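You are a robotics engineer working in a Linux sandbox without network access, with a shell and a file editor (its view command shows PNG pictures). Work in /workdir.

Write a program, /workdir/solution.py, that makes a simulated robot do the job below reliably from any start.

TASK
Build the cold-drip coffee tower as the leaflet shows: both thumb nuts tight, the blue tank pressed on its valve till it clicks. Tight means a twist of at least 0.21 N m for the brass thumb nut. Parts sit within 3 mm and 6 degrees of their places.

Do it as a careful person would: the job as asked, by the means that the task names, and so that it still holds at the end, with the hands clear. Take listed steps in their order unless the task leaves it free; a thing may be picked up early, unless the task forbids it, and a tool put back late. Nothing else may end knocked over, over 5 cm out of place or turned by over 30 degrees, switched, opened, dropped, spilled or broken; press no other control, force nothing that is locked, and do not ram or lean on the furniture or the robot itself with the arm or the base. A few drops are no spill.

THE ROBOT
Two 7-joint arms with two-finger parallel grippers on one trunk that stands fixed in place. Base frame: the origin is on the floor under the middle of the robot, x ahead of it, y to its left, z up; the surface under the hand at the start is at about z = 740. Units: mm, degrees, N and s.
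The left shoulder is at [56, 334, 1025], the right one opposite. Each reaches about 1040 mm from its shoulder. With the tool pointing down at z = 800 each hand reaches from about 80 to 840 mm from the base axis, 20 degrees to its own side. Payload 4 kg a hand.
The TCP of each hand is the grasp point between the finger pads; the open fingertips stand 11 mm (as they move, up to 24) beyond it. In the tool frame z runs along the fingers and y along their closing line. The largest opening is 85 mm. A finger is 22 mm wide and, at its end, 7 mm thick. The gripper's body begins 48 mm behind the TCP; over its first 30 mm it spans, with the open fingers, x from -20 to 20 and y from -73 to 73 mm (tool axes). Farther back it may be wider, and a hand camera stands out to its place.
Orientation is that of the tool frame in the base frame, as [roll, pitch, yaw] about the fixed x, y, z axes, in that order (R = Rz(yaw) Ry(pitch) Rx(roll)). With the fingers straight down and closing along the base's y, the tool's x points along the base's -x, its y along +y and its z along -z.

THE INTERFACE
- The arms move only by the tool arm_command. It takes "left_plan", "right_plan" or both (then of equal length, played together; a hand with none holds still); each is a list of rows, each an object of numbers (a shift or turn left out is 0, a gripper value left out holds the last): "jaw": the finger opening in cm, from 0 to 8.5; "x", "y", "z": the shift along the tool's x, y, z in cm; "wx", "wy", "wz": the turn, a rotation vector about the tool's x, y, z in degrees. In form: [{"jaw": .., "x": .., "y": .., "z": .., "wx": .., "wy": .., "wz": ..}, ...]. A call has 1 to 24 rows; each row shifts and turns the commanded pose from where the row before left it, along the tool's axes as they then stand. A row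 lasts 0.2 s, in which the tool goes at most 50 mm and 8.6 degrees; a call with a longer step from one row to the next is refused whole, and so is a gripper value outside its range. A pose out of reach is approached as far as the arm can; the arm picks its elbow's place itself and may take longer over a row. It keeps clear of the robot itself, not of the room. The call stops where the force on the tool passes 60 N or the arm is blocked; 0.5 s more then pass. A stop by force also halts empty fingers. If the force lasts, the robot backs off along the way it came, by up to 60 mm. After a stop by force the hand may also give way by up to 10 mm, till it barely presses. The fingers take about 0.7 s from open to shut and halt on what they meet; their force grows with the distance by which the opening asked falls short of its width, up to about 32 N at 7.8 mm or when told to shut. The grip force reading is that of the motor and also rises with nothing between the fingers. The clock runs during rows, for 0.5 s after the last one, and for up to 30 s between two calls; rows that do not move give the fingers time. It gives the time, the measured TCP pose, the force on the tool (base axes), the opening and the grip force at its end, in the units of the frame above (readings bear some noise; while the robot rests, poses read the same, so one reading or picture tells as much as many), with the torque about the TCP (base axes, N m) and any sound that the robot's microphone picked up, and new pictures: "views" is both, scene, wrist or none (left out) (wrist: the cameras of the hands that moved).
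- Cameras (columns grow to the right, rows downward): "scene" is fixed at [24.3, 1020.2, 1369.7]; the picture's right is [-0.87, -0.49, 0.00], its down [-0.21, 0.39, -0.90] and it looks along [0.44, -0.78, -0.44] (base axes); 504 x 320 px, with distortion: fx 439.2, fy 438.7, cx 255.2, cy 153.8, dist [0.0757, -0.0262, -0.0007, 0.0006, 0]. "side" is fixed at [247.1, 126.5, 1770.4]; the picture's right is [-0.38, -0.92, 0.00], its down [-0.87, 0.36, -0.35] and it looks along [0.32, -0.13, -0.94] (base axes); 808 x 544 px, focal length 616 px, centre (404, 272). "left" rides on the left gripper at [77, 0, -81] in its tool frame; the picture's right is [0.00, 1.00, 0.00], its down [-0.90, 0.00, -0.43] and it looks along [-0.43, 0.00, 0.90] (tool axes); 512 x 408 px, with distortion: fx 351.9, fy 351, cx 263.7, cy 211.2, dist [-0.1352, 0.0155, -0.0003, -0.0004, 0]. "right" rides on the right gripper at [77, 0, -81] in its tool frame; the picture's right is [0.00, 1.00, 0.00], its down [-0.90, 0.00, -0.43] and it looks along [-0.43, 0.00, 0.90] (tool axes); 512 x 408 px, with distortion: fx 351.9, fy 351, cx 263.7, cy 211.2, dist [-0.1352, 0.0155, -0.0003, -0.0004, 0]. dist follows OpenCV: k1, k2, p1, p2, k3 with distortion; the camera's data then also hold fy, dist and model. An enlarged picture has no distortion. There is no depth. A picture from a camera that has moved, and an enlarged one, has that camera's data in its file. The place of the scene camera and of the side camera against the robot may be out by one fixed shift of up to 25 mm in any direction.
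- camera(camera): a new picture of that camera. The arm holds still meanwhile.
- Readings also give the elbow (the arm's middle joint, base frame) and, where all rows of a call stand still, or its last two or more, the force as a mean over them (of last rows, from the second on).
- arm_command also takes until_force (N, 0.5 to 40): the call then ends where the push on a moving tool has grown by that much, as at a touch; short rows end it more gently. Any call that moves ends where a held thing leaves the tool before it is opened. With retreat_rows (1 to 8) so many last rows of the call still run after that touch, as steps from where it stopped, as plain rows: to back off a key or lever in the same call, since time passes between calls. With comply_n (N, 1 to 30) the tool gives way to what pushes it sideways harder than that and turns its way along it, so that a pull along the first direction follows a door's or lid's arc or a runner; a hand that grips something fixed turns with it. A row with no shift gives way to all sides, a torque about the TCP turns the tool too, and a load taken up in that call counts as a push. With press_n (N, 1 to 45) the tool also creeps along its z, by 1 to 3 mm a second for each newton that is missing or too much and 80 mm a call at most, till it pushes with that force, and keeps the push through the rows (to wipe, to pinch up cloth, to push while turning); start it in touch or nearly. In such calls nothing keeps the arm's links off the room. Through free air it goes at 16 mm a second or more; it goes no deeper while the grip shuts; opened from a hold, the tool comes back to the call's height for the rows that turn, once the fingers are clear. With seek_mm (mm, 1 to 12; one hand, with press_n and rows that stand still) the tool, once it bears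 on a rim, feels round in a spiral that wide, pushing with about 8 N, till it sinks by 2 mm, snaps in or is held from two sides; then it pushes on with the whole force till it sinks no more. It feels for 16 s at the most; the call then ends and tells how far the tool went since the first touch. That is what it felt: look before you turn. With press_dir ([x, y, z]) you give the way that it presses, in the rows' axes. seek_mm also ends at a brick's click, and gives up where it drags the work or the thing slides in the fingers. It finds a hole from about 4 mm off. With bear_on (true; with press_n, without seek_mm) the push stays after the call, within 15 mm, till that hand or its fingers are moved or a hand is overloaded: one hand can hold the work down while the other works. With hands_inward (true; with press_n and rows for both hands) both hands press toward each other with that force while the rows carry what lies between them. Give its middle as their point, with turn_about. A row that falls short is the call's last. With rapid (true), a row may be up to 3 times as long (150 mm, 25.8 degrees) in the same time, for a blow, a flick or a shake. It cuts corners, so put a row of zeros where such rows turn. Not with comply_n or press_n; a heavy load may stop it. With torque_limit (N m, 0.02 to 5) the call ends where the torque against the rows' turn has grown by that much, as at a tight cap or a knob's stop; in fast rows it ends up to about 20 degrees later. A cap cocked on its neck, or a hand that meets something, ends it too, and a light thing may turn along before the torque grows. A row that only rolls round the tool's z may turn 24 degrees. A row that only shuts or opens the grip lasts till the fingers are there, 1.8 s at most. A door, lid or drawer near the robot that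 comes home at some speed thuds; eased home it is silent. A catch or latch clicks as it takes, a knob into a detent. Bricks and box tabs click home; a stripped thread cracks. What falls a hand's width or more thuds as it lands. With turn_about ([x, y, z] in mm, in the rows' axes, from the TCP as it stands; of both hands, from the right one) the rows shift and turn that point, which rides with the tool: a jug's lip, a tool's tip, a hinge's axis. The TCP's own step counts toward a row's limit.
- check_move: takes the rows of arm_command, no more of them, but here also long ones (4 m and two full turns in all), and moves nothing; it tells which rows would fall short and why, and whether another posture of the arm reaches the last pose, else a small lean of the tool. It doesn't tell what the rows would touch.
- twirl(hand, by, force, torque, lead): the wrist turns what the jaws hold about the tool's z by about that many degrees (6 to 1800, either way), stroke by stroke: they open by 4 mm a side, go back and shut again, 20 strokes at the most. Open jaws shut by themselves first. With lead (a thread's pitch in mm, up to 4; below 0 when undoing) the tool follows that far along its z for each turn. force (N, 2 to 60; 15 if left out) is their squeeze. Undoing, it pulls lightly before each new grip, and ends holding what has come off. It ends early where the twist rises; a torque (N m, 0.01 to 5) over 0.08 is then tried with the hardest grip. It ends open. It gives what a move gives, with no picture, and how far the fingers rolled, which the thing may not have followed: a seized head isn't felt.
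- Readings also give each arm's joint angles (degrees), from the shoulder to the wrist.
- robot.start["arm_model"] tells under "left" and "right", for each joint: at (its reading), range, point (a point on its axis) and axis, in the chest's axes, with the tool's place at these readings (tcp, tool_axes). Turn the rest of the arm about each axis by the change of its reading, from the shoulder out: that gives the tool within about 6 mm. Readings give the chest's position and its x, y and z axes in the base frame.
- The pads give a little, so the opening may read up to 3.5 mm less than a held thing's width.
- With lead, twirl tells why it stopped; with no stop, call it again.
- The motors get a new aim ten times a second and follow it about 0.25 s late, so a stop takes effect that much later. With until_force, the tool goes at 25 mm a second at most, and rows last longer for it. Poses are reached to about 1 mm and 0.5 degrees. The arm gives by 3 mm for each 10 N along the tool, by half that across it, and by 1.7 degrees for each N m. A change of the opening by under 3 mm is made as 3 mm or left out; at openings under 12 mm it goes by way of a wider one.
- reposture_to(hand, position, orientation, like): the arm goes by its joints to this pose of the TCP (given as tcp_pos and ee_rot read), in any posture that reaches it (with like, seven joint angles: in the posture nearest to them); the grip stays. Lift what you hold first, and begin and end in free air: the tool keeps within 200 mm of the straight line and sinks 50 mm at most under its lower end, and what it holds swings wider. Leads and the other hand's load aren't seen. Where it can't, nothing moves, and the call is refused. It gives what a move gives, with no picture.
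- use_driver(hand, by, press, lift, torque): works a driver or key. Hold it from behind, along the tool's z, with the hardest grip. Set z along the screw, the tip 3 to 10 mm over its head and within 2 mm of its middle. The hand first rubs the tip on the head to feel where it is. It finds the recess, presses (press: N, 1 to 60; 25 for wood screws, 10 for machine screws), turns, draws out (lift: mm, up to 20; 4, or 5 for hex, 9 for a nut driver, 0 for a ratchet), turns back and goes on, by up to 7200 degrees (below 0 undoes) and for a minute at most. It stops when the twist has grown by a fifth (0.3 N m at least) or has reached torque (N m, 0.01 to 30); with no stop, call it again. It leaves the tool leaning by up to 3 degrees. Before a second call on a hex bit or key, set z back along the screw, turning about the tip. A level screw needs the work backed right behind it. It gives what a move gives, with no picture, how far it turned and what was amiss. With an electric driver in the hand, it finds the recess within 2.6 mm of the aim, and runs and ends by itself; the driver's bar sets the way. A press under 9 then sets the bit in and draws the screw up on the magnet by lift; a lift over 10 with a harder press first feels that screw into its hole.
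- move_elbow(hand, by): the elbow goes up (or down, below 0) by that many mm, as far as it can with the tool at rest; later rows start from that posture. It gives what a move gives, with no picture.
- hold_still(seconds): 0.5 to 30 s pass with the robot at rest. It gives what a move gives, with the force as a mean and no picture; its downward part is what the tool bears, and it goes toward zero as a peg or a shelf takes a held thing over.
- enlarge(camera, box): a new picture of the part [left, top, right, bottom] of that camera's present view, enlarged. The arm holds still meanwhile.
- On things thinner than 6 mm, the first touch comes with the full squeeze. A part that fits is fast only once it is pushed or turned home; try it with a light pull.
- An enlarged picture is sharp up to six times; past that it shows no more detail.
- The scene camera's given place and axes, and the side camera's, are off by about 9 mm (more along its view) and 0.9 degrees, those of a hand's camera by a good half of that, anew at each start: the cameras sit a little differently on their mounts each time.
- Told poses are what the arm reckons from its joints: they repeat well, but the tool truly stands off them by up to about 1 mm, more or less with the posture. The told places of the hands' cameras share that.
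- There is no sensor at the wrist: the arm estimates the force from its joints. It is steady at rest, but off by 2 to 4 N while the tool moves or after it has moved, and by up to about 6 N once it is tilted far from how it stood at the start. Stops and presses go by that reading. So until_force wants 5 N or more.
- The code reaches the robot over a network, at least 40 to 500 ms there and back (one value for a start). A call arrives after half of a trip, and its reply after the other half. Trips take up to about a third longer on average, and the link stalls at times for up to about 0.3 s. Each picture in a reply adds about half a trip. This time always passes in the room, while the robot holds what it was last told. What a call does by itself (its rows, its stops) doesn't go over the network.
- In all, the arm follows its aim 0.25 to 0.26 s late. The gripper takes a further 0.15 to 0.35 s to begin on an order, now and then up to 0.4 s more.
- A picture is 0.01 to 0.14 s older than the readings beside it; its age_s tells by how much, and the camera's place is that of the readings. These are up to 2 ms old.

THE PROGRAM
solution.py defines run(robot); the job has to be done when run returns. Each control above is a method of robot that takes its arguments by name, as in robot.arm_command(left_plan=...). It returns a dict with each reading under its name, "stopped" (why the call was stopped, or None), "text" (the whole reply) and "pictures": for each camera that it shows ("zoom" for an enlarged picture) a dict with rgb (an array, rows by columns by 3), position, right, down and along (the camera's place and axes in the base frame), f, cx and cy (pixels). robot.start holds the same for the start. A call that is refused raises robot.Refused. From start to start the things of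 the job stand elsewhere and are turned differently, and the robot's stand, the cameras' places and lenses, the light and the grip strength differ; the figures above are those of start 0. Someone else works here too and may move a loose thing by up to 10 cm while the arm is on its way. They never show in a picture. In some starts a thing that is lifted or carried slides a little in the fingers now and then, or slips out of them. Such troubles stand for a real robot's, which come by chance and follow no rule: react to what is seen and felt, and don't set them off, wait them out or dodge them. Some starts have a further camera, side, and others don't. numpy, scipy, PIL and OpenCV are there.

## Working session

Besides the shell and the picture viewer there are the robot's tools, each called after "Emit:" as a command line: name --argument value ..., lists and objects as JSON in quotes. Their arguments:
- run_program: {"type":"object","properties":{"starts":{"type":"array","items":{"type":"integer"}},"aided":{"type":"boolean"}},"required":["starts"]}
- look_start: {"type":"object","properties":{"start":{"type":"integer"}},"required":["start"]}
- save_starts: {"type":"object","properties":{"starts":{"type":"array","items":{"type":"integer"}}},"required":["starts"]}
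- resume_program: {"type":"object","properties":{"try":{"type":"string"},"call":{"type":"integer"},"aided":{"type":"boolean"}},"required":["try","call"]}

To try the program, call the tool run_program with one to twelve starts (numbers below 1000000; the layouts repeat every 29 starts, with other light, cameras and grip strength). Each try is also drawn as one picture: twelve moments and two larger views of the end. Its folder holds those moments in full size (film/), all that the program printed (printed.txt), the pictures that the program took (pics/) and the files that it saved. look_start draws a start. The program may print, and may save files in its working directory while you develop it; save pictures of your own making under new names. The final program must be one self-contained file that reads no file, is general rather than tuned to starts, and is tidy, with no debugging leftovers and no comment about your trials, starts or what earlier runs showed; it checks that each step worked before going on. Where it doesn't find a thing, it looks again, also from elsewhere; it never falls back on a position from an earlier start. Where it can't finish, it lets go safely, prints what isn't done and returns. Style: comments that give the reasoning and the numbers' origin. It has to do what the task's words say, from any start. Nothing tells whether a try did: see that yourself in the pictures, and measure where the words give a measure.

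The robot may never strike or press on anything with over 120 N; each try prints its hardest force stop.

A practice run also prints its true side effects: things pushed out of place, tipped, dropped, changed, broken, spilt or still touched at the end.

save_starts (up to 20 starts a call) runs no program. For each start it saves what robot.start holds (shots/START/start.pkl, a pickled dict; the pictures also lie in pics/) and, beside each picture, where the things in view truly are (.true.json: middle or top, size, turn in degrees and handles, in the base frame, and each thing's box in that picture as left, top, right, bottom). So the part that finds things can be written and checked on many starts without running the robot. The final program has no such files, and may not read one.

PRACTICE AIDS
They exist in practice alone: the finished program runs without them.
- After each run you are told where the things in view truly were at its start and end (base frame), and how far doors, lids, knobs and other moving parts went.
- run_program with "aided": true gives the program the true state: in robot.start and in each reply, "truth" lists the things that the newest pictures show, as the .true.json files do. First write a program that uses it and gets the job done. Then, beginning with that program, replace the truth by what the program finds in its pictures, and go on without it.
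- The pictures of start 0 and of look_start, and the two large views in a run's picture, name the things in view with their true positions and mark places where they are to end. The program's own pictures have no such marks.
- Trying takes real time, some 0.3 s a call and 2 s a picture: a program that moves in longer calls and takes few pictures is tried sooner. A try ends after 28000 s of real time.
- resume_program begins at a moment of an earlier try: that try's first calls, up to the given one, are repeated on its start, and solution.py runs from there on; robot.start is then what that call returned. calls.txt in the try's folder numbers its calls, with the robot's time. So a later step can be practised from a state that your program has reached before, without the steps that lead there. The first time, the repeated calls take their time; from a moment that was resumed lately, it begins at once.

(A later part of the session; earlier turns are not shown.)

```bash
cd /workdir; cat src/f_job.py | sed -n 1,440p
```

```text
# --------------------------------------------------------------------- job

# The leaflet's steps: part, what it sits in or on, and its place along the base.
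STEPS = (("carafe", "base", 0), ("funnel", "carafe", 0), ("dark board", "base", 0),
         ("cup", "dark board", 0), ("filter", "cup", 0), ("spreader", "cup", 0),
         ("pale board", "base", 0), ("nut", "pale board", -POST), ("nut", "pale board", POST),
         ("valve", "pale board", 0), ("tank", "valve", 0), ("lid", "tank", 0))
DOWNWARD = 25.5     # the pitch at which the camera looks straight down: its tilt on the gripper
THREAD = 7.0        # a nut's way from the post's tip down onto the board
THREAD_PITCH = 1.2  # that way over the nearly six turns that it takes
STROKE = 140        # of the wrist on a nut: about as much as it turns with the elbow at rest

# Places for each hand's downward pictures, y to its own side. The second round looks
# between the first, behind whatever the fingers and posts hid.
ROUNDS = (((465, 400), (735, 400), (735, 130), (465, 130)),
          ((600, 0), (380, 265), (380, 530), (620, 530), (620, 265)))


class Job:
    def __init__(self, robot):
        readings = dict(robot.start)
        self.robot = robot
        self.arms = [Arm(robot, name, readings) for name in ("left", "right")]
        self.things = []  # all that stands on the table or in the tower
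        self.tower = []   # the seated parts
        self.area = None  # half-planes round the things as first found: table for certain
        self.mishaps = []  # the arm and its pose, for each time that something went wrong

    def named(self, name):
        return next(thing for thing in self.things if thing.name == name)

    def loose(self, seat):
        """The nearest part for a seat, looked for again if none is known."""
        for again in (False, True):
            if again:
                self.survey([seat.place])
            parts = [thing for thing in self.others(*self.tower) if thing.name == seat.name]
            if parts:
                return min(parts, key=lambda part: np.linalg.norm(part.place - seat.place))
        raise Trouble(f"the {seat.name} cannot be found")

    @property
    def base(self):
        return self.named("base")

    @property
    def calibrated(self):
        return all(arm.mount.any() for arm in self.arms)

    def others(self, *things):
        return [thing for thing in self.things if thing not in things]

    def relocate(self, thing, found):
        """Notes where a thing was found; the tower moves as one."""
        tower, origin = [self.base, *self.tower], thing.place
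        turn = Rotation.from_matrix(found.axes @ thing.axes.T).as_matrix()  # so that rounding errors do not build up
        for member in tower if thing in tower else [thing]:
            member.place, member.axes = found.place + turn @ (member.place - origin), turn @ member.axes

    # ------------------------------------------------------------- moving

    def rest_pose(self, arm):
        return np.array([420, 500 * arm.side, 1090, 15 * arm.side, 0], float)

    def travel(self, arm, goal, jaw=None):
        """Goes to a pose, or to the nearest one above it that is safe to move in.

        The way curves round the shoulder, keeps the wrist from winding up, and is no
        higher than it has to be, so that a part that slips has little to fall.
        """
        for other in self.arms:
            if other is not arm and np.linalg.norm(other.place - self.rest_pose(other)[:3]) > 60:
                self.route(other, self.rest_pose(other))
        # The joints drift in long runs of rows, away from where the planner counts on them.
        joints, _, elbow, _ = posture(arm.side, arm.pose)
        if not arm.load and (np.linalg.norm(arm.reading("elbow") - elbow) > 110
                             or abs(arm.reading("joint angles") - joints).max() > 90):
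            self.route(arm, self.rest_pose(arm))
            arm.reposture(self.rest_pose(arm))
        self.route(arm, goal, jaw)
        sag = posture(arm.side, arm.pose)[2][2] - arm.reading("elbow")[2]
        if sag > 60:
            arm.call("move_elbow", hand=arm.name, by=float(sag))

    def withdraw(self, arm):
        """Goes straight up till hand and load are clear of everything."""
        pose = arm.pose[None]
        points = arm_points(arm.side, pose, [arm.opening], arm.load_points())
        rise = safe_height(points, pose, self.others(arm.load))[0] - pose[0, 2]
        stopped = rise > 4 and arm.shift(rise * UP, speed=12 if arm.load else 25)
        if stopped:
            raise Trouble(f"the {arm.name} arm stopped on its way up: {stopped}")

    def route(self, arm, goal, jaw=None):
        self.withdraw(arm)
        start, shoulder = arm.pose, arm.shoulder
        ends = [[arm.distance(pose), arm.bearing(pose), wrap(pose[3] - arm.bearing(pose)), pose[4]]
                for pose in (start, goal)]
        radius, bearing, twist, pitch = np.linspace(*ends, 40).T
        joints = posture(arm.side, np.c_[shoulder + radius[:, None] * heading(bearing)[:, :2],
                                         np.linspace(start[2], goal[2], 40), bearing + twist, pitch])[0]
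        if joints[:, 5].min() < 12 or abs(joints[:, 4]).max() > 100:
            # A wrist that goes through straight flips over, so the hand travels upright.
            upright = np.array(ends) * [1, 1, 1, 0]
            radius, bearing, twist, pitch = np.vstack([np.linspace(ends[0], upright[0], 10), np.linspace(*upright, 20),
                                                       np.linspace(upright[1], ends[1], 10)]).T
        load = arm.load_points()
        things = self.others(arm.load)
        for _ in range(6):
            path = np.c_[shoulder + radius[:, None] * heading(bearing)[:, :2],
                         np.full(40, goal[2]), bearing + twist, pitch]
            points = arm_points(arm.side, path, (arm.opening, jaw or arm.opening), load)
            z = safe_height(points, path, things)
            z[0], z[-1] = max(z[0], start[2]), max(z[-1], goal[2])
            z = np.minimum(np.maximum.accumulate(z), np.maximum.accumulate(z[::-1])[::-1])
            run = np.append(0, np.cumsum(np.linalg.norm(np.diff(path[:, :2], axis=0), axis=1)))
            path[:, 2] = (z - abs(run - run[:, None])).max(1)  # no steeper than 45 degrees
            excess = posture(arm.side, path)[1] - MAX_STRETCH
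            if excess.max() < 1:
                break
            radius -= 1.1 * np.maximum(excess, 0)
        stopped = arm.follow([np.r_[start[:3], path[0, 3:]], *path], speed=25 if load else 40, jaw=jaw)
        if stopped:
            raise Trouble(f"the {arm.name} arm stopped on its way: {stopped}")

    # ------------------------------------------------------------- looking

    def missing(self):
        wanted = Counter(["base"] + [step[0] for step in STEPS])
        return list((wanted - Counter(thing.name for thing in self.things)).elements())

    def survey(self, hints=()):
        """Finds all that is not yet built in, afresh; hints are places where a lost part may be."""
        before, views = self.things, []
        for stations in ROUNDS:
            for arm in self.arms:
                for x, y in stations:
                    self.travel(arm, np.array([x, y * arm.side, 1080, 0, DOWNWARD]), jaw=85)
                    views.append(arm.look())
            things = [find_leaflet(views)]
            if self.tower:
                self.relocate(self.base, find_tower(views, self.base))
            things += [self.base, *self.tower] if self.tower else find_things(views, ["base"], things)
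            wanted = [step[0] for step in STEPS[len(self.tower):]]
            self.things = things + find_things(views, wanted + ["tube"], things)
            if not self.missing():
                break
        if "base" in self.missing():
            raise Trouble("the base cannot be found")
        if not self.calibrated:
            return
        # From above, a part that has moved may look the same upside down or propped up.
        strays = [part for part in self.others(*self.tower) if part.name in wanted and not any(
            old.name == part.name and not old.astray and np.linalg.norm(old.place - part.place) < 15 for old in before)]
        unsettled = [part for part in before if part.astray and part not in self.tower]
        self.things = self.others(*strays)
        for name in sorted(self.missing(), key=wanted.index):
            places = [np.append(part.middle[:2], TABLE if part.bottom < TABLE + 35 else part.bottom)
                      for part in strays + unsettled if part.name == name]
            # Outside the known area the floor may show; the table's edge is nearest in front.
            spots = [spot for spot in odd_spots(views, self.things, 16)
                     if self.inset(spot[None]) > (-150 if spot[0] > 450 else -60)]
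            spots.sort(key=lambda spot: self.inset(spot[None]) < -60)
            places += [*spots[:2], *hints, *spots[2:4]]
            if name == wanted[0]:  # no effort is too much for the part that is due
                places += [hint + 42 * heading(a) for hint in hints[:1] if hint[2] == TABLE for a in range(0, 360, 60)]
                places += spots[4:8]
            self.search(name, places)

    def search(self, name, places):
        """Looks at one place after another till a part is found; True if it is."""
        part, match = None, 0.0
        for place in places:
            part, match = max((part, match), self.inspect(name, place), key=lambda sighting: sighting[1])
            if match > SURE:
                break
        if match < SURE - 0.2:
            return False
        height = part.place[2] - TABLE
        if (height < 2.5) if part.kind.oblong else (part.tilt < 6):
            part = standing(name, part.place, part.yaw, height * (height > 3))
        self.things.append(part)
        return True

    def inspect(self, name, place):
        """Looks closely, from three sides, for a part in any position; returns it and its match."""
        arm, views = self.arms[int(place[1] < 0)], []
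        kind = KINDS[name]
        for pose in lookouts(arm, place, 170 if kind.oblong else 105, self.things):
            self.travel(arm, pose, jaw=85)
            view = arm.look(None if kind.oblong else Thing(name, place, np.eye(3)).corners(), 35)
            views.append(view.hide([body for thing in self.others(*self.tower) if thing.kind.profile
                                    for body in thing.bodies()]))
        propped = any(next(thing.gaps(place[None]))[0] < kind.radius + 30 for thing in self.things)
        part, match = best_rest(views, name, place, propped)
        # Carafe and tank, or funnel and spreader, have nearly one outline. The sight is void
        # if such a twin is known to be there, or if another missing part fits it better.
        if any(part.is_twin(thing) for thing in self.things):
            return part, 0.0
        for other in sorted(set(self.missing()) - {name}) if match > FOUND else []:
            rival, rival_match = best_rest(views, other, place, propped)
            if rival_match > match and rival.overlaps(part):
                return part, 0.0
        return part, match

    def update(self, arm, thing, span, needed=True):
        """Corrects a thing's place from a look at it; returns its edge match."""
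        view = arm.look(thing.edges(arm.to_world(arm.lens_place))[0], span + 3)
        view.hide(arm.held().bodies() if arm.load else [])
        if thing.kind.oblong or thing.fallen:
            found, match = fit([view], thing, SLIDE_TURN, [span, span, span / 2])
        else:
            found, match = fit([view], thing, SLIDE, [span, span])
        if match > FOUND:
            self.relocate(thing, found)
        elif needed:
            raise Trouble(f"the {thing.name} is not where it should be")
        return max(match, FOUND)

    def measure_posts(self, move):
        """Places the base by its two posts, with the hand turned as it will work there.

        Errors of the arm and of the camera's mount then cancel. For a far post the hand leans more.
        """
        arm, posts = move.arm, [post_of(self.base, along) for along in (-POST, POST)]
        for post in posts:
            poses = grid([0], [0], [0], [move.end_azimuth], PITCHES[PITCHES >= move.pitch])
            poses[:, :3] = post.to_world(UP * post.kind.top) - tool_axes(poses) @ [25, 0, 37]
            poses[:, 2] = np.maximum(poses[:, 2], safe_height(arm_points(arm.side, poses, [85]), poses, self.things))
            self.travel(arm, poses[(strain(arm.side, poses) + poses[:, 4]).argmin()], jaw=85)
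            self.update(arm, post, 6)
        line = posts[1].place - posts[0].place
        if abs(np.linalg.norm(line) - 2 * POST) > 1.5:
            raise Trouble("the posts are not seen clearly")
        self.relocate(self.base, standing("base", posts[0].place + line / 2, angle_about(heading(0), line, UP)))

    def calibrate(self, arm):
        """Finds the camera's true mount from sights of one part from all sides.

        The told mount is some millimetres out, and the parts have 0.5 mm of play.
        """
        def handiness(thing):
            return abs(arm.distance(thing.place) - 500) + max(0, 260 - np.linalg.norm(thing.place - self.base.place))

        for attempt in range(4):
            marks = [thing for thing in self.things if thing.name in ("funnel", "spreader", "cup", "tank", "lid")]
            mark, views = sorted(marks, key=handiness)[attempt // 2], []
            for twist, height, back, aside in CALIBRATION_POSES:
                azimuth = arm.bearing(mark.place) + twist
                place = mark.place + height * UP - back * heading(azimuth) + aside * heading(azimuth + 90)
                self.travel(arm, np.append(place, [azimuth, 0]), jaw=85)
                views.append(arm.look(mark.corners(), 16))
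            if solve_mount(arm, mark, views):
                return
            self.survey()
        raise Trouble(f"the {arm.name} camera could not be calibrated")

    # ------------------------------------------------------------ planning

    def wariness(self, arm, place, azimuths):
        """A cost that keeps a hand from repeating a move that went wrong."""
        return sum(5.0 * (abs(wrap(azimuths - pose[3])) < 20) for who, pose in self.mishaps
                   if who is arm and np.linalg.norm(pose[:2] - place[:2]) < POST + 50)

    def awkwardness(self, arm, spots):
        """A cost for places off the distance at which an arm can swing its hand farthest both ways."""
        return abs(arm.distance(spots) - 480) / 8

    def rate(self, thing, ignored, touched=(), askew=0.0):
        ratings = {arm: rate_grips(arm.side, thing, self.others(*ignored), touched, askew) for arm in self.arms}
        return {arm: (azimuths, costs + self.wariness(arm, thing.place, azimuths))
                for arm, (azimuths, costs) in ratings.items()}

    def rate_picks(self, part):
        """A board that no hand can take square, being too far off, is taken askew."""
        for askew in (0, 12, 22):
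            ratings = self.rate(part, [part], self.under(part), askew)
            if not part.kind.oblong or any(np.isfinite(costs).any() for _, costs in ratings.values()):
                break
        return ratings

    def under(self, part):
        return [thing for thing in self.others(part) if part.bottom > TABLE + 3 and thing.overlaps(part)]

    def inset(self, points):
        """How far sets of points stay inside the area that is known to be table."""
        return -(points[..., :2] @ self.area[:, :2].T + self.area[:, 2]).max((-1, -2))

    def free_spots(self, part, keep_off=()):
        """Places on the table with room for a part, and a score that favours near and roomy ones."""
        spots = grid(spaced(340, 800, 20), spaced(-600, 600, 20), spaced(0, 150, 30) if part.kind.oblong else [0])
        rim = standing(part.name, (0, 0)).footing()
        points = rim @ spin(spots[:, 2:] * UP).transpose(0, 2, 1) + (spots * [1, 1, 0])[:, None]
        gaps = np.minimum(60, self.inset(points) + 14)
        for thing in [*self.others(part), *keep_off]:
            inside = np.linalg.norm(spots[:, :2] - thing.place[:2], axis=1) < 50
            gaps = np.minimum(gaps, np.where(inside, 0, next(thing.gaps(points))[0].min(1)))
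        score = np.linalg.norm(spots[:, :2] - part.place[:2], axis=1) / 15 - gaps
        return spots[gaps > 14], score[gaps > 14]

    def plan_relay(self, part, starts, onward=None, keep_off=()):
        """A move to a free spot; with onward, to one from which that move can be made."""
        spots, score = self.free_spots(part, keep_off)
        for ratings, lean in ((starts, 90), onward or (starts, 90)):
            cheapest = np.full(len(spots), np.inf)
            for arm, (_, costs) in ratings.items():
                for pitch in PITCHES[np.isfinite(costs.min(1)) & (PITCHES <= lean)]:
                    poses = np.stack(np.broadcast_arrays(*spots.T[:2], TABLE + 120, arm.bearing(spots), pitch), -1)
                    cheapest = np.minimum(cheapest, strain(arm.side, poses))
            score += 20 * cheapest
        best = Move(np.inf)
        for x, y, yaw in spread_out(spots, score, 14):
            spot = standing(part.name, (x, y), yaw)
            there = self.rate(spot, [part])
            move = best_move(starts, there, spot)
            if onward:
                move.cost += best_move(there, onward[0], None, onward[1]).cost
            best = min(best, move, key=lambda m: m.cost)
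        return best

    def plan_lay(self, arm, part, tilt, pitch):
        """The best spot and azimuth for laying a fallen part down at that tilt with that pitch."""
        spots, score = self.free_spots(part)
        score += self.awkwardness(arm, spots)
        goals = [lying(part.name, spot, azimuth, tilt)
                 for spot in spread_out(spots, score, 8) for azimuth in range(0, 360, 30)]
        costs = np.array([np.linalg.norm(goal.place - part.place) / 100 for goal in goals])
        # There has to be room for the start of the next swing too.
        for needed in [pitch] + [SWING[-2] if tilt > 0 else SWING[0]] * bool(tilt):
            poses = np.array([grip_pose(goal, goal.yaw, needed) for goal in goals]).reshape(-1, 5)
            costs += rate_poses(arm.side, poses, [part.width, open_width(part)], self.others(part))
        return min(zip(costs, goals), key=lambda option: option[0], default=(np.inf, part))

    def plan_turn(self, part):
        """The move that brings a fallen part nearest to upright.

        The closing line lies across the part, so its tilt changes as much as the hand's
        pitch. If it lies badly for that, it is first laid down in a better place.
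        """
        foot, on_end = -part.axes[:, 2], part.tilt > 170
        turns = np.arange(0, 360, 15) if on_end else np.array([0, 180])
        azimuths, pitches = grid(angle_about(heading(0), foot * [1, 1, 0], UP) + turns, SWING).T
        signs = np.sign(pitches if on_end else heading(azimuths) @ foot)
        picks = {arm: self.wariness(arm, part.middle, azimuths) + rate_poses(
            arm.side, grip_pose(part, azimuths, pitches), [part.width, open_width(part)],
            self.others(part), self.under(part)) for arm in self.arms}
        moves = [Move(np.inf)]
        for tilt in (0, *part.kind.rests):
            ends = pitches + signs * (tilt - part.tilt)
            for arm, costs in picks.items():
                costs = np.where((ends > SWING[0] - 2) & (ends < SWING[-1] + 2), costs, np.inf)
                for i in np.argsort(costs + abs(ends) / 12)[:min(3, np.isfinite(costs).sum())]:
                    cost, goal = self.plan_lay(arm, part, signs[i] * tilt, ends[i])
                    moves.append(Move(costs[i] + cost, arm, pitches[i], azimuths[i], goal.yaw, goal))
            if any(np.isfinite(move.cost) for move in moves):
                break
        return min(moves, key=lambda move: move.cost)

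    def plan_shunt(self, part):
        """For a part that is too hemmed in for a proper grip: any grip that fits, and a place in the open."""
        things, best = self.others(part), Shunt(np.inf)
        spots, score = self.free_spots(part)
        pitches, lifts, alongs = grid(PITCHES[::2], [-6, 0, 4, 8], spaced(-60, 60, 20) if part.kind.oblong else [0]).T
        points = alongs[:, None] * part.axes[:, 0] + lifts[:, None] * UP
        for arm in self.arms:
            grips = []
            for azimuth in part.yaw + np.arange(0, 360, 15):
                across = (part.corners() - part.middle) @ heading(azimuth + 90)
                width, middle = np.ptp(across), part.middle + (across.min() + across.max()) / 2 * heading(azimuth + 90)
                if width < 76:
                    poses = pad_pose(middle + points, azimuth, pitches, width, part.bottom + 2)
                    costs = rate_poses(arm.side, poses, [width, width + 10], things)
                    costs += self.wariness(arm, part.middle, azimuth) + (lifts + width + abs(alongs) / 2) / 4
                    grips.append((costs.min(), width + 10, poses[costs.argmin()]))
            cost, opening, start = min(grips, key=lambda grip: grip[0], default=(np.inf, 0, None))
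            for spot in spread_out(spots, score + self.awkwardness(arm, spots), 8) if np.isfinite(cost) else []:
                along_spot = spot[2] + start[3] - part.yaw + np.array([0, 180])
                for azimuth in along_spot if part.kind.oblong else arm.bearing(spot) + np.array([-60, 0, 60]):
                    turn, foot = spin((azimuth - start[3]) * UP), np.append(part.middle[:2], part.bottom)
                    end = np.r_[np.append(spot[:2], TABLE) + turn @ (start[:3] - foot), azimuth, start[4]]
                    total = cost + rate_poses(arm.side, end[None], [opening], things)[0]
                    if total < best.cost:
                        best = Shunt(total, arm, opening, start, end, standing(part.name, spot, spot[2]))
        return best

    def plan_rescue(self, part):
        """The next move toward having a part stand free on the table."""
        if part.kind.oblong:  # however it leans, it drops flat when it is let go
            return self.plan_shunt(part)
        move = self.plan_turn(part) if part.fallen else self.plan_relay(part, self.rate_picks(part))
        return move if move.cost < 60 else min(move, self.plan_shunt(part), key=lambda m: m.cost)

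    def plan_room(self, part):
        """For a part that no hand can take: a neighbour, and the move that puts it out of the way."""
        room = [standing("base", part.middle, yaw) for yaw in (0, 90)]  # about what a hand needs
        gaps = {other: next(other.gaps(part.corners()))[0].min() for other in self.others(part, *self.tower)
                if other.name in [step[0] for step in STEPS] and not other.astray}
        for other in sorted(gaps, key=gaps.get):
            if gaps[other] < 60:
                move = self.plan_relay(other, self.rate_picks(other), keep_off=room)
                if move.arm:
                    return other, move
        raise Trouble(f"no hand can bring the {part.name} to its place")

    def plan(self, part, seat, holder):
        """The next move of a part: into its seat, or to a spot from where that is possible."""
        if part.astray and not part.is_at(seat):
            return self.plan_rescue(part)
        starts, ends = self.rate_picks(part), self.rate(seat, [part], [holder])
        move = best_move(starts, ends, seat, part.kind.lean)
        if move.cost > 12 and not part.astray:
            relay = self.plan_relay(part, starts, (ends, part.kind.lean))
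            if relay.cost + 3 < move.cost:
                move = relay
        if all(np.isinf(costs).all() for _, costs in starts.values()):
            return self.plan_shunt(part)
        return move

    # ------------------------------------------------------ pick and place

    def approach(self, part, move):
        """Brings the open fingers down round a part, after a look from above."""
        arm, turn = move.arm, move.azimuth - part.yaw
        self.travel(arm, grip_pose(part, move.azimuth, np.clip(move.pitch, 0, 44)),
                    jaw=open_width(part, skew(part, move.azimuth)))
        self.update(arm, part, 6)
        pose = grip_pose(part, part.yaw + turn, move.pitch)
        self.travel(arm, pose)
        if arm.move_to(pose, speed=10, until_force=12):
            raise Trouble(f"the hand met something on its way down to the {part.name}")

    def shut(self, arm, part):
        arm.set_jaw(0)
        if abs(arm.opening - part.width + 1) > 3.5:  # the pads give by about 1 mm
            raise Trouble(f"the fingers shut to {arm.opening} mm on the {part.name}")

    def grip(self, part, move):
        arm, turn = move.arm, move.azimuth - part.yaw
```

```bash
cd /workdir; cat src/f_job.py | sed -n 440,850p
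```

```text
        arm, turn = move.arm, move.azimuth - part.yaw
        self.approach(part, move)
        self.update(arm, part, 3, needed=not part.astray)  # the fingers may hide most of a fallen part
        arm.settle(grip_pose(part, part.yaw + turn, move.pitch))
        self.shut(arm, part)
        swing = skew(part, arm.pose[3])
        part.axes = spin(swing * UP) @ part.axes
        # On the table its height is known, which pins its place in the hand better than
        # its size in the picture does. The difference serves for the sights in the air.
        arm.match = self.update(arm, part, 3 + abs(swing) / 2, needed=not part.astray)
        arm.take(part, part.width - 5)
        free = fit([arm.look(part.corners(), 8)], part, np.eye(6)[:3], [0.5] * 3)[0]
        arm.bias = (free.place - part.place) @ arm.axes

    def pick(self, part, move):
        self.grip(part, move)
        self.withdraw(move.arm)

    def sight_load(self, arm):
        """The load as a look shows it, or None; it may have slid or swung in the fingers."""
        held, (x, y, z) = arm.held(), arm.axes.T
        twists = np.block([[np.array([x, z, 0 * y, y, 0 * y]), np.array([0 * y, 0 * y, y, 0 * y, z])]])
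        view = arm.look(held.corners(), 10)
        # A board that was gripped askew may still come square when it leaves the table.
        found, match = fit([view], held, *((SLIDE_TURN, [2, 2, 5]) if held.kind.oblong else (SLIDE, [1, 1])))
        if match > 0.7 * arm.match and np.linalg.norm(found.place - held.place) < 0.7 and not held.kind.oblong:
            return held
        least = max(0.55 * arm.match, FOUND)  # its edges may be fainter against the tower than on the table
        if match > least:
            held.place = held.place + y * ((found.place - held.place) @ y)  # the fingers may give to one side
            held.axes = found.axes
        held.place = held.place + arm.axes @ arm.bias
        count, match = 5 if held.kind.oblong else 4, 0.0
        for spans in ([1, 1, 1], [6, 8, 10], [12, 18, 25]):  # along the pads and round the closing line
            if match < 0.8 * arm.match:
                wider = fit([view], fit([view], held, twists[:3], spans)[0], twists[:count], [0.5] * count)
                if wider[1] > 1.1 * match:
                    found, match = wider
        return replace(found, place=found.place - arm.axes @ arm.bias) if match > least else None

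    def check_hold(self, arm):
        seen = self.sight_load(arm)
        if seen:
            arm.note_hold(seen)
        elif not arm.load.astray:
            raise Trouble(f"the {arm.load.name} is not seen clearly in the fingers")

    def pose_for(self, arm, goal, azimuth):
        """The pose at which the load is at the goal, tilted as the goal is."""
        place, axes = arm.hold
        pitch = np.arctan2(axes[0, 2], -axes[2, 2]) + np.arctan2(-heading(azimuth) @ goal.axes[:, 2], goal.axes[2, 2])
        pose = np.array([0, 0, 0, azimuth, wrap(np.degrees(pitch))])
        pose[3] -= skew(goal, Thing(goal.name, place, tool_axes(pose) @ axes).yaw)
        pose[:3] = goal.place - tool_axes(pose) @ place
        return pose

    def lower(self, arm, pose, lead):
        """Lowers the load till it bears; returns how far it then is above the pose."""
        force = 7  # the least that the arm's force estimate can tell from its own friction
        for _ in range(4):
            before = arm.place[2]
            stopped = arm.shift((pose[2] - 6 - before) * UP, speed=2.5, until_force=force)
            short = arm.place[2] - pose[2]
            stuck, entered = before - arm.place[2] < 1, short < lead - 3
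            if short < 2 or "blocked" in str(stopped) or (stuck and (not entered or force > 7)):
                break
            if entered:  # in its guide but sticking
                force = 13
        if not arm.holding:
            raise Trouble(f"the {arm.load.name} left the fingers")
        return short

    def hover(self, arm, goal, azimuth, lead):
        """Brings the load just over its goal; returns the pose that puts it there."""
        self.travel(arm, moved(self.pose_for(arm, goal, azimuth), (lead + 8) * UP))
        self.check_hold(arm)
        pose = self.pose_for(arm, goal, azimuth)
        arm.move_to(np.r_[pose[:2], arm.place[2], pose[3:]])
        stopped = arm.move_to(moved(pose, (lead + 8) * UP), speed=10, until_force=12)
        if stopped:
            raise Trouble(f"the {goal.name} was stopped on its way down: {stopped}")
        arm.settle(moved(pose, (lead + 4) * UP))
        return pose

    def let_go(self, arm):
        part, arm.load = arm.load, None
        arm.set_jaw(min(85, arm.opening + (4.5 if part.name == "filter" else 13)))  # wider would wedge in the cup
        self.withdraw(arm)

    def put_down(self, arm, pose):
        """Sets the load down by feel, with the hand in about that pose."""
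        self.travel(arm, moved(pose, 25 * UP))
        arm.move_to(np.r_[pose[:2], arm.place[2], pose[3:]])
        arm.move_to(moved(pose, 25 * UP), speed=10, until_force=12)
        self.lower(arm, pose, 20)
        self.let_go(arm)

    def relay(self, part, move):
        """Carries a part to another place on the table."""
        arm, unsure = move.arm, part.astray or isinstance(move, Shunt)
        if isinstance(move, Shunt):
            self.travel(arm, move.start, jaw=move.opening)
            if arm.move_to(move.start, speed=10, until_force=10):
                raise Trouble(f"the hand met something on its way down to the {part.name}")
            arm.set_jaw(0)
            arm.take(part, 4)
            if not arm.holding:
                raise Trouble(f"the fingers missed the {part.name}")
            self.put_down(arm, move.end)
        else:
            self.pick(part, move)
            # After a swing, the pads' corners may touch first, or the part may have slid up in them.
            play = 14 * unsure
            pose = moved(self.hover(arm, move.goal, move.end_azimuth, play), -play * UP)
            if not -4 < self.lower(arm, pose, 2 * play) < 4 + 2 * play:
                raise Trouble(f"the {part.name} did not meet the table")
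            self.relocate(part, move.goal)
            self.let_go(arm)
        if unsure:
            self.things.remove(part)
            if not self.search(part.name, [np.append(move.goal.middle[:2], TABLE)]):
                self.survey()

    @contextmanager
    def recovering(self, part, move):
        """After trouble with a move, empties the hand and finds out how things stand."""
        try:
            yield
        except Trouble as trouble:
            print(f"Looking again: {trouble}.")
            arm = move.arm
            self.mishaps.append((arm, arm.pose))
            if arm.holding:  # where it was picked is the one place known to be free
                with suppress(Trouble):
                    self.put_down(arm, arm.origin if part.astray else self.pose_for(arm, part, arm.origin[3]))
            if arm.holding:
                raise
            hints = [np.append(arm.held().middle[:2], TABLE)] if arm.load else []
            if move.goal and move.goal.astray:  # it may have dropped into its seat
                hints.append(move.goal.place - THREAD * UP * (move.goal.name == "nut"))
            if part and part not in self.tower and not part.astray:  # so that it gets a close look
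                self.things = self.others(part)
            arm.load = None
            arm.set_jaw(min(85, arm.opening + 6))
            self.withdraw(arm)
            self.survey(hints)

    # ------------------------------------------------------------ assembly

    def seat_on(self, name, holder, along):
        """A part's place, aimed a little against its holder's drift from the base.

        Each joint has about 1 mm of play, which over three storeys could add up to 3 mm.
        """
        drift = (holder.place - self.base.place)[:2]
        aim = holder.to_world([along, 0, 0])[:2] - drift / max(2, np.linalg.norm(drift) / 0.7)
        return standing(name, aim, holder.yaw, KINDS[name].seat)

    def insert(self, move, holder, along):
        """Puts the load into its seat, judged by the depth at which it bears."""
        arm, part = move.arm, move.arm.load
        kind = part.kind
        slack = min(3, kind.lead / 2)  # on the seat's rim it is short by the whole lead

        def sink():
            short = self.lower(arm, pose, kind.lead)
            seen = short > slack and self.sight_load(arm)  # it may only have slid in the fingers
            return seen.place[2] - seat.place[2] if seen else short

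        for _ in range(2):
            if not kind.oblong:
                # Held back a little, the load leaves the camera a view of its seat.
                pose = self.pose_for(arm, self.seat_on(part.name, holder, along), move.end_azimuth)
                self.travel(arm, moved(pose, (kind.lead + 50) * UP - 35 * heading(pose[3])))
                self.update(arm, holder, 7)
            seat = self.seat_on(part.name, holder, along)
            if part.name == "nut":  # the board has nearly as much play on its post as the nut's chamfer takes up
                stud = standing("stud", seat.place)
                self.update(arm, stud, 3, needed=False)
                seat.place[:2] = stud.place[:2]
            pose = self.hover(arm, seat, move.end_azimuth, kind.lead)
            short = sink()
            if short > slack:
                arm.seek()
                short = sink()
            if -3 < short <= slack:
                break
            self.withdraw(arm)
        else:
            raise Trouble(f"the {part.name} does not go into its seat")
        if part.name == "nut":
            self.tighten(arm, part, seat)
            return
        self.relocate(part, seat)
        self.let_go(arm)
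        self.update(arm, part, 3)
        if not part.is_at(seat):
            raise Trouble(f"the {part.name} is not in its seat")
        if part.name == "tank":
            self.press_home(arm, part)
        self.tower.append(part)

    def press_home(self, arm, tank):
        """Presses the tank down by its rim till it clicks.

        That takes over 20 N, at which it would slide in a grip. Opened to 48 mm, the
        fingertips' low edges bear on two opposite points of the rim, so the push is straight.
        """
        pose = arm.pose
        x, _, z = tool_axes(pose).T
        pose[:3] = tank.to_world(UP * tank.kind.top) + 11 * (pose[4] > 2) * x - tip_length(48) * z
        for force, depth in ((32, 26), (40, 30), (40, 34)):  # most of the depth is the arm's give
            if not arm.clicked:
                arm.move_to(np.r_[pose[:2], arm.place[2], pose[3:]], jaw=48)
                arm.settle(moved(pose, 4 * UP))
                arm.shift(-depth * UP, speed=1.5, until_force=force)
                # Leaving the rim counts as losing a held thing, which stops the first rise.
                if arm.shift((depth + 10) * UP, speed=8):
                    arm.shift(15 * UP)
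        if not arm.clicked:
            raise Trouble("the tank does not click")

    def tighten(self, arm, nut, seat, depth=0.0):
        """Runs a gripped nut down its thread till the wrist feels well over the 0.21 N m asked for.

        Left to itself, twirl winds the wrist to its limit and the elbow swings far
        enough to drag the tower. So each stroke is centred on the wrist's middle.
        """
        top, bearing = moved(arm.pose, depth * UP), arm.bearing(arm.pose)
        arm.load = None  # on its thread it must not be lifted

        def stroke(by, torque):
            nonlocal depth
            start = arm.pose
            start[3] = bearing + wrap(start[3] - bearing)
            arm.follow([start, np.r_[top[:2], top[2] - np.clip(depth, 0, THREAD), bearing + by / 2, 0]])
            reply = arm.call("twirl", hand=arm.name, by=by, force=15, torque=torque, lead=np.copysign(THREAD_PITCH, by))
            depth += np.copysign(reply["fingers rolled"], by) / 360 * THREAD_PITCH
            if arm.opening < nut.width - 5:
                raise Trouble("the nut is not between the fingers")
            return "torque asked for" in str(reply["stopped"])

        # If the fingers roll on and on, they are too weak for 0.3 N m.
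        if any(stroke(STROKE, 0.3 if depth < THREAD + 2 else 0.25) for _ in range(26)) and depth > THREAD - 2:
            stroke(20, 0.4)  # a margin for the wrist's own friction, up to 0.1 N m
            nut.place, nut.axes = seat.place - THREAD * UP, seat.axes
            self.tower.append(nut)
            arm.set_jaw(open_width(nut))
            self.withdraw(arm)
            return
        for _ in range(int(THREAD / THREAD_PITCH * 360 / STROKE) + 3):
            stroke(-STROKE, 1)
        arm.set_jaw(0)
        arm.load = nut
        raise Trouble("the nut does not run down its thread")

    def install(self, name, holder_name, along):
        count = len(self.tower)
        for _ in range(14):
            holder = self.named(holder_name)
            seat = self.seat_on(name, holder, along)
            part = self.loose(seat)
            if part.is_at(seat) and name not in ("nut", "tank"):
                self.tower.append(part)
                return
            move = self.plan(part, seat, holder)
            if not move.arm:
                part, move = self.plan_room(part)
            with self.recovering(part, move):
                if move.goal is not seat:
                    self.relay(part, move)
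                elif name == "nut" and part.is_at(seat):
                    self.grip(part, move)
                    self.tighten(move.arm, part, seat, seat.place[2] - part.place[2])
                else:
                    if part.kind.oblong:  # a board in the hand hides the posts
                        self.measure_posts(move)
                    self.pick(part, move)
                    self.insert(move, holder, along)
            if len(self.tower) > count:
                return
        raise Trouble(f"the {name} could not be put in place")

    # ----------------------------------------------------- the base's place

    def stretches(self, base):
        """How far the nearer arm has to stretch for upright work on each post and between them."""
        spots = base.to_world([[x, 0, 260] for x in (-POST, 0, POST)])
        return np.min([posture(arm.side, np.c_[spots, np.zeros((3, 2))])[1] for arm in self.arms], 0)

    def plan_drag(self):
        """The drag that does most for the reach: its move, the post, its stages and the parts in its way."""
        def excess(base):
            return np.maximum(self.stretches(base) - MAX_STRETCH + 18, 0).sum()

        base, options = self.base, []
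        for along, pull, swing in grid([-POST, POST], spaced(0, 150, 15), spaced(-42, 42, 6)):
            stages = barrow_stages(base, np.sign(along), pull, swing)
            if excess(stages[-1]) < 0.8 * excess(base) and self.inset(stages[-1].place[None]) > 0:
                swept = np.vstack([stage.footing() for stage in stages[1:]])
                gaps = {thing: next(thing.gaps(swept))[0].min() for thing in self.others(base)}
                blockers = [thing for thing, gap in gaps.items() if gap < 12]
                if not {"tube", "leaflet"} & {thing.name for thing in blockers}:
                    cost = 5 * excess(stages[-1]) + pull + 2 * abs(swing) + 80 * len(blockers)
                    options.append((cost, along, stages, blockers))
        for _, along, stages, blockers in sorted(options, key=lambda option: option[0])[:40]:
            posts, moves = [post_of(stage, along) for stage in stages], [Move(np.inf)]
            for arm in self.arms:
                azimuths, costs = rate_grips(arm.side, posts[0], self.things)
                costs += rate_grips(arm.side, posts[-1], [*self.others(base), stages[-1]])[1]
                i, j = np.unravel_index(costs.argmin(), costs.shape)
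                moves.append(Move(costs[i, j], arm, PITCHES[i], azimuths[j]))
            move = min(moves, key=lambda m: m.cost)
            if move.arm:
                return move, posts, stages, blockers
        raise Trouble("the base is too far off to build on, and cannot be drawn nearer")

    def drag_base(self, move, posts, goal):
        """Draws the base along by one post.

        Dragged flat at that height it would tip over. With 7 mm of lift, of which the
        arm's give takes about 4, the hand bears that end and the far edge trails.
        """
        arm = move.arm
        path = [grip_pose(post, move.azimuth + wrap(post.yaw - posts[0].yaw), move.pitch) for post in posts]
        self.approach(posts[0], move)
        self.shut(arm, posts[0])
        path = np.array(path) - path[0] + arm.pose
        if arm.follow([path[0], *moved(path, 7 * UP), path[-1]], speed=4):
            raise Trouble("the base does not slide")
        self.base.place, self.base.axes = goal.place, goal.axes
        arm.set_jaw(open_width(posts[0]))
        self.withdraw(arm)
        self.survey()

    def bring_base_in_reach(self):
        """The nuts need an upright hand, which reaches less far than a leaning one."""
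        for _ in range(12):
            if self.stretches(self.base).max() < MAX_STRETCH - 5:
                return
            move, posts, stages, blockers = self.plan_drag()
            part = blockers[0] if blockers else None
            if part:
                move = (self.plan_rescue(part) if part.astray
                        else self.plan_relay(part, self.rate_picks(part), keep_off=stages))
                if move.arm is None:
                    raise Trouble(f"there is no room to put the {part.name} out of the base's way")
            with self.recovering(part, move):
                if part:
                    self.relay(part, move)
                else:
                    self.drag_base(move, posts, stages[-1])
        raise Trouble("the base could not be drawn into reach")

    # ------------------------------------------------------- the whole job

    def prepare(self):
        for arm in self.arms:
            arm.shift(max(0, 1130 - arm.place[2]) * UP)
            arm.move_to(np.r_[400, 400 * arm.side, 1130, arm.pose[3:]])
        for arm in self.arms:
            arm.reposture(self.rest_pose(arm))
        self.survey()
        if self.area is None:
            feet = np.vstack([thing.footing() for thing in self.others(self.named("leaflet"))])
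            self.area = ConvexHull(feet[:, :2]).equations
        if not self.calibrated:
            for arm in self.arms:
                self.calibrate(arm)
            self.survey()  # now to about 2 mm

    def clear_hands(self):
        """Sets down what a hand still holds, straight below it, and takes both hands away."""
        for arm in self.arms:
            with suppress(Trouble):
                if arm.holding:
                    arm.shift((TABLE - 6 - arm.held().bottom) * UP, speed=4, until_force=8)
                    self.let_go(arm)
            arm.load = None
            with suppress(Trouble):
                self.route(arm, self.rest_pose(arm))

    def build(self):
        """Starts afresh from the step it had reached, a few times, if it cannot go on."""
        for _ in range(4):
            try:
                self.prepare()
                if not self.tower:
                    self.bring_base_in_reach()
                for step in STEPS[len(self.tower):]:
                    self.install(*step)
                return
            except Exception as trouble:  # whatever it is, the hands have to let go safely
                print(f"Starting afresh: {trouble}.")
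            finally:
                self.clear_hands()


def run(robot):
    job = Job(robot)
    job.build()
    left = [step[0] for step in STEPS[len(job.tower):]]
    if left:
        print(f"Not done: {', '.join(left)}.")
    else:
        print("The tower stands, with both nuts tight and the tank clicked home.")
```

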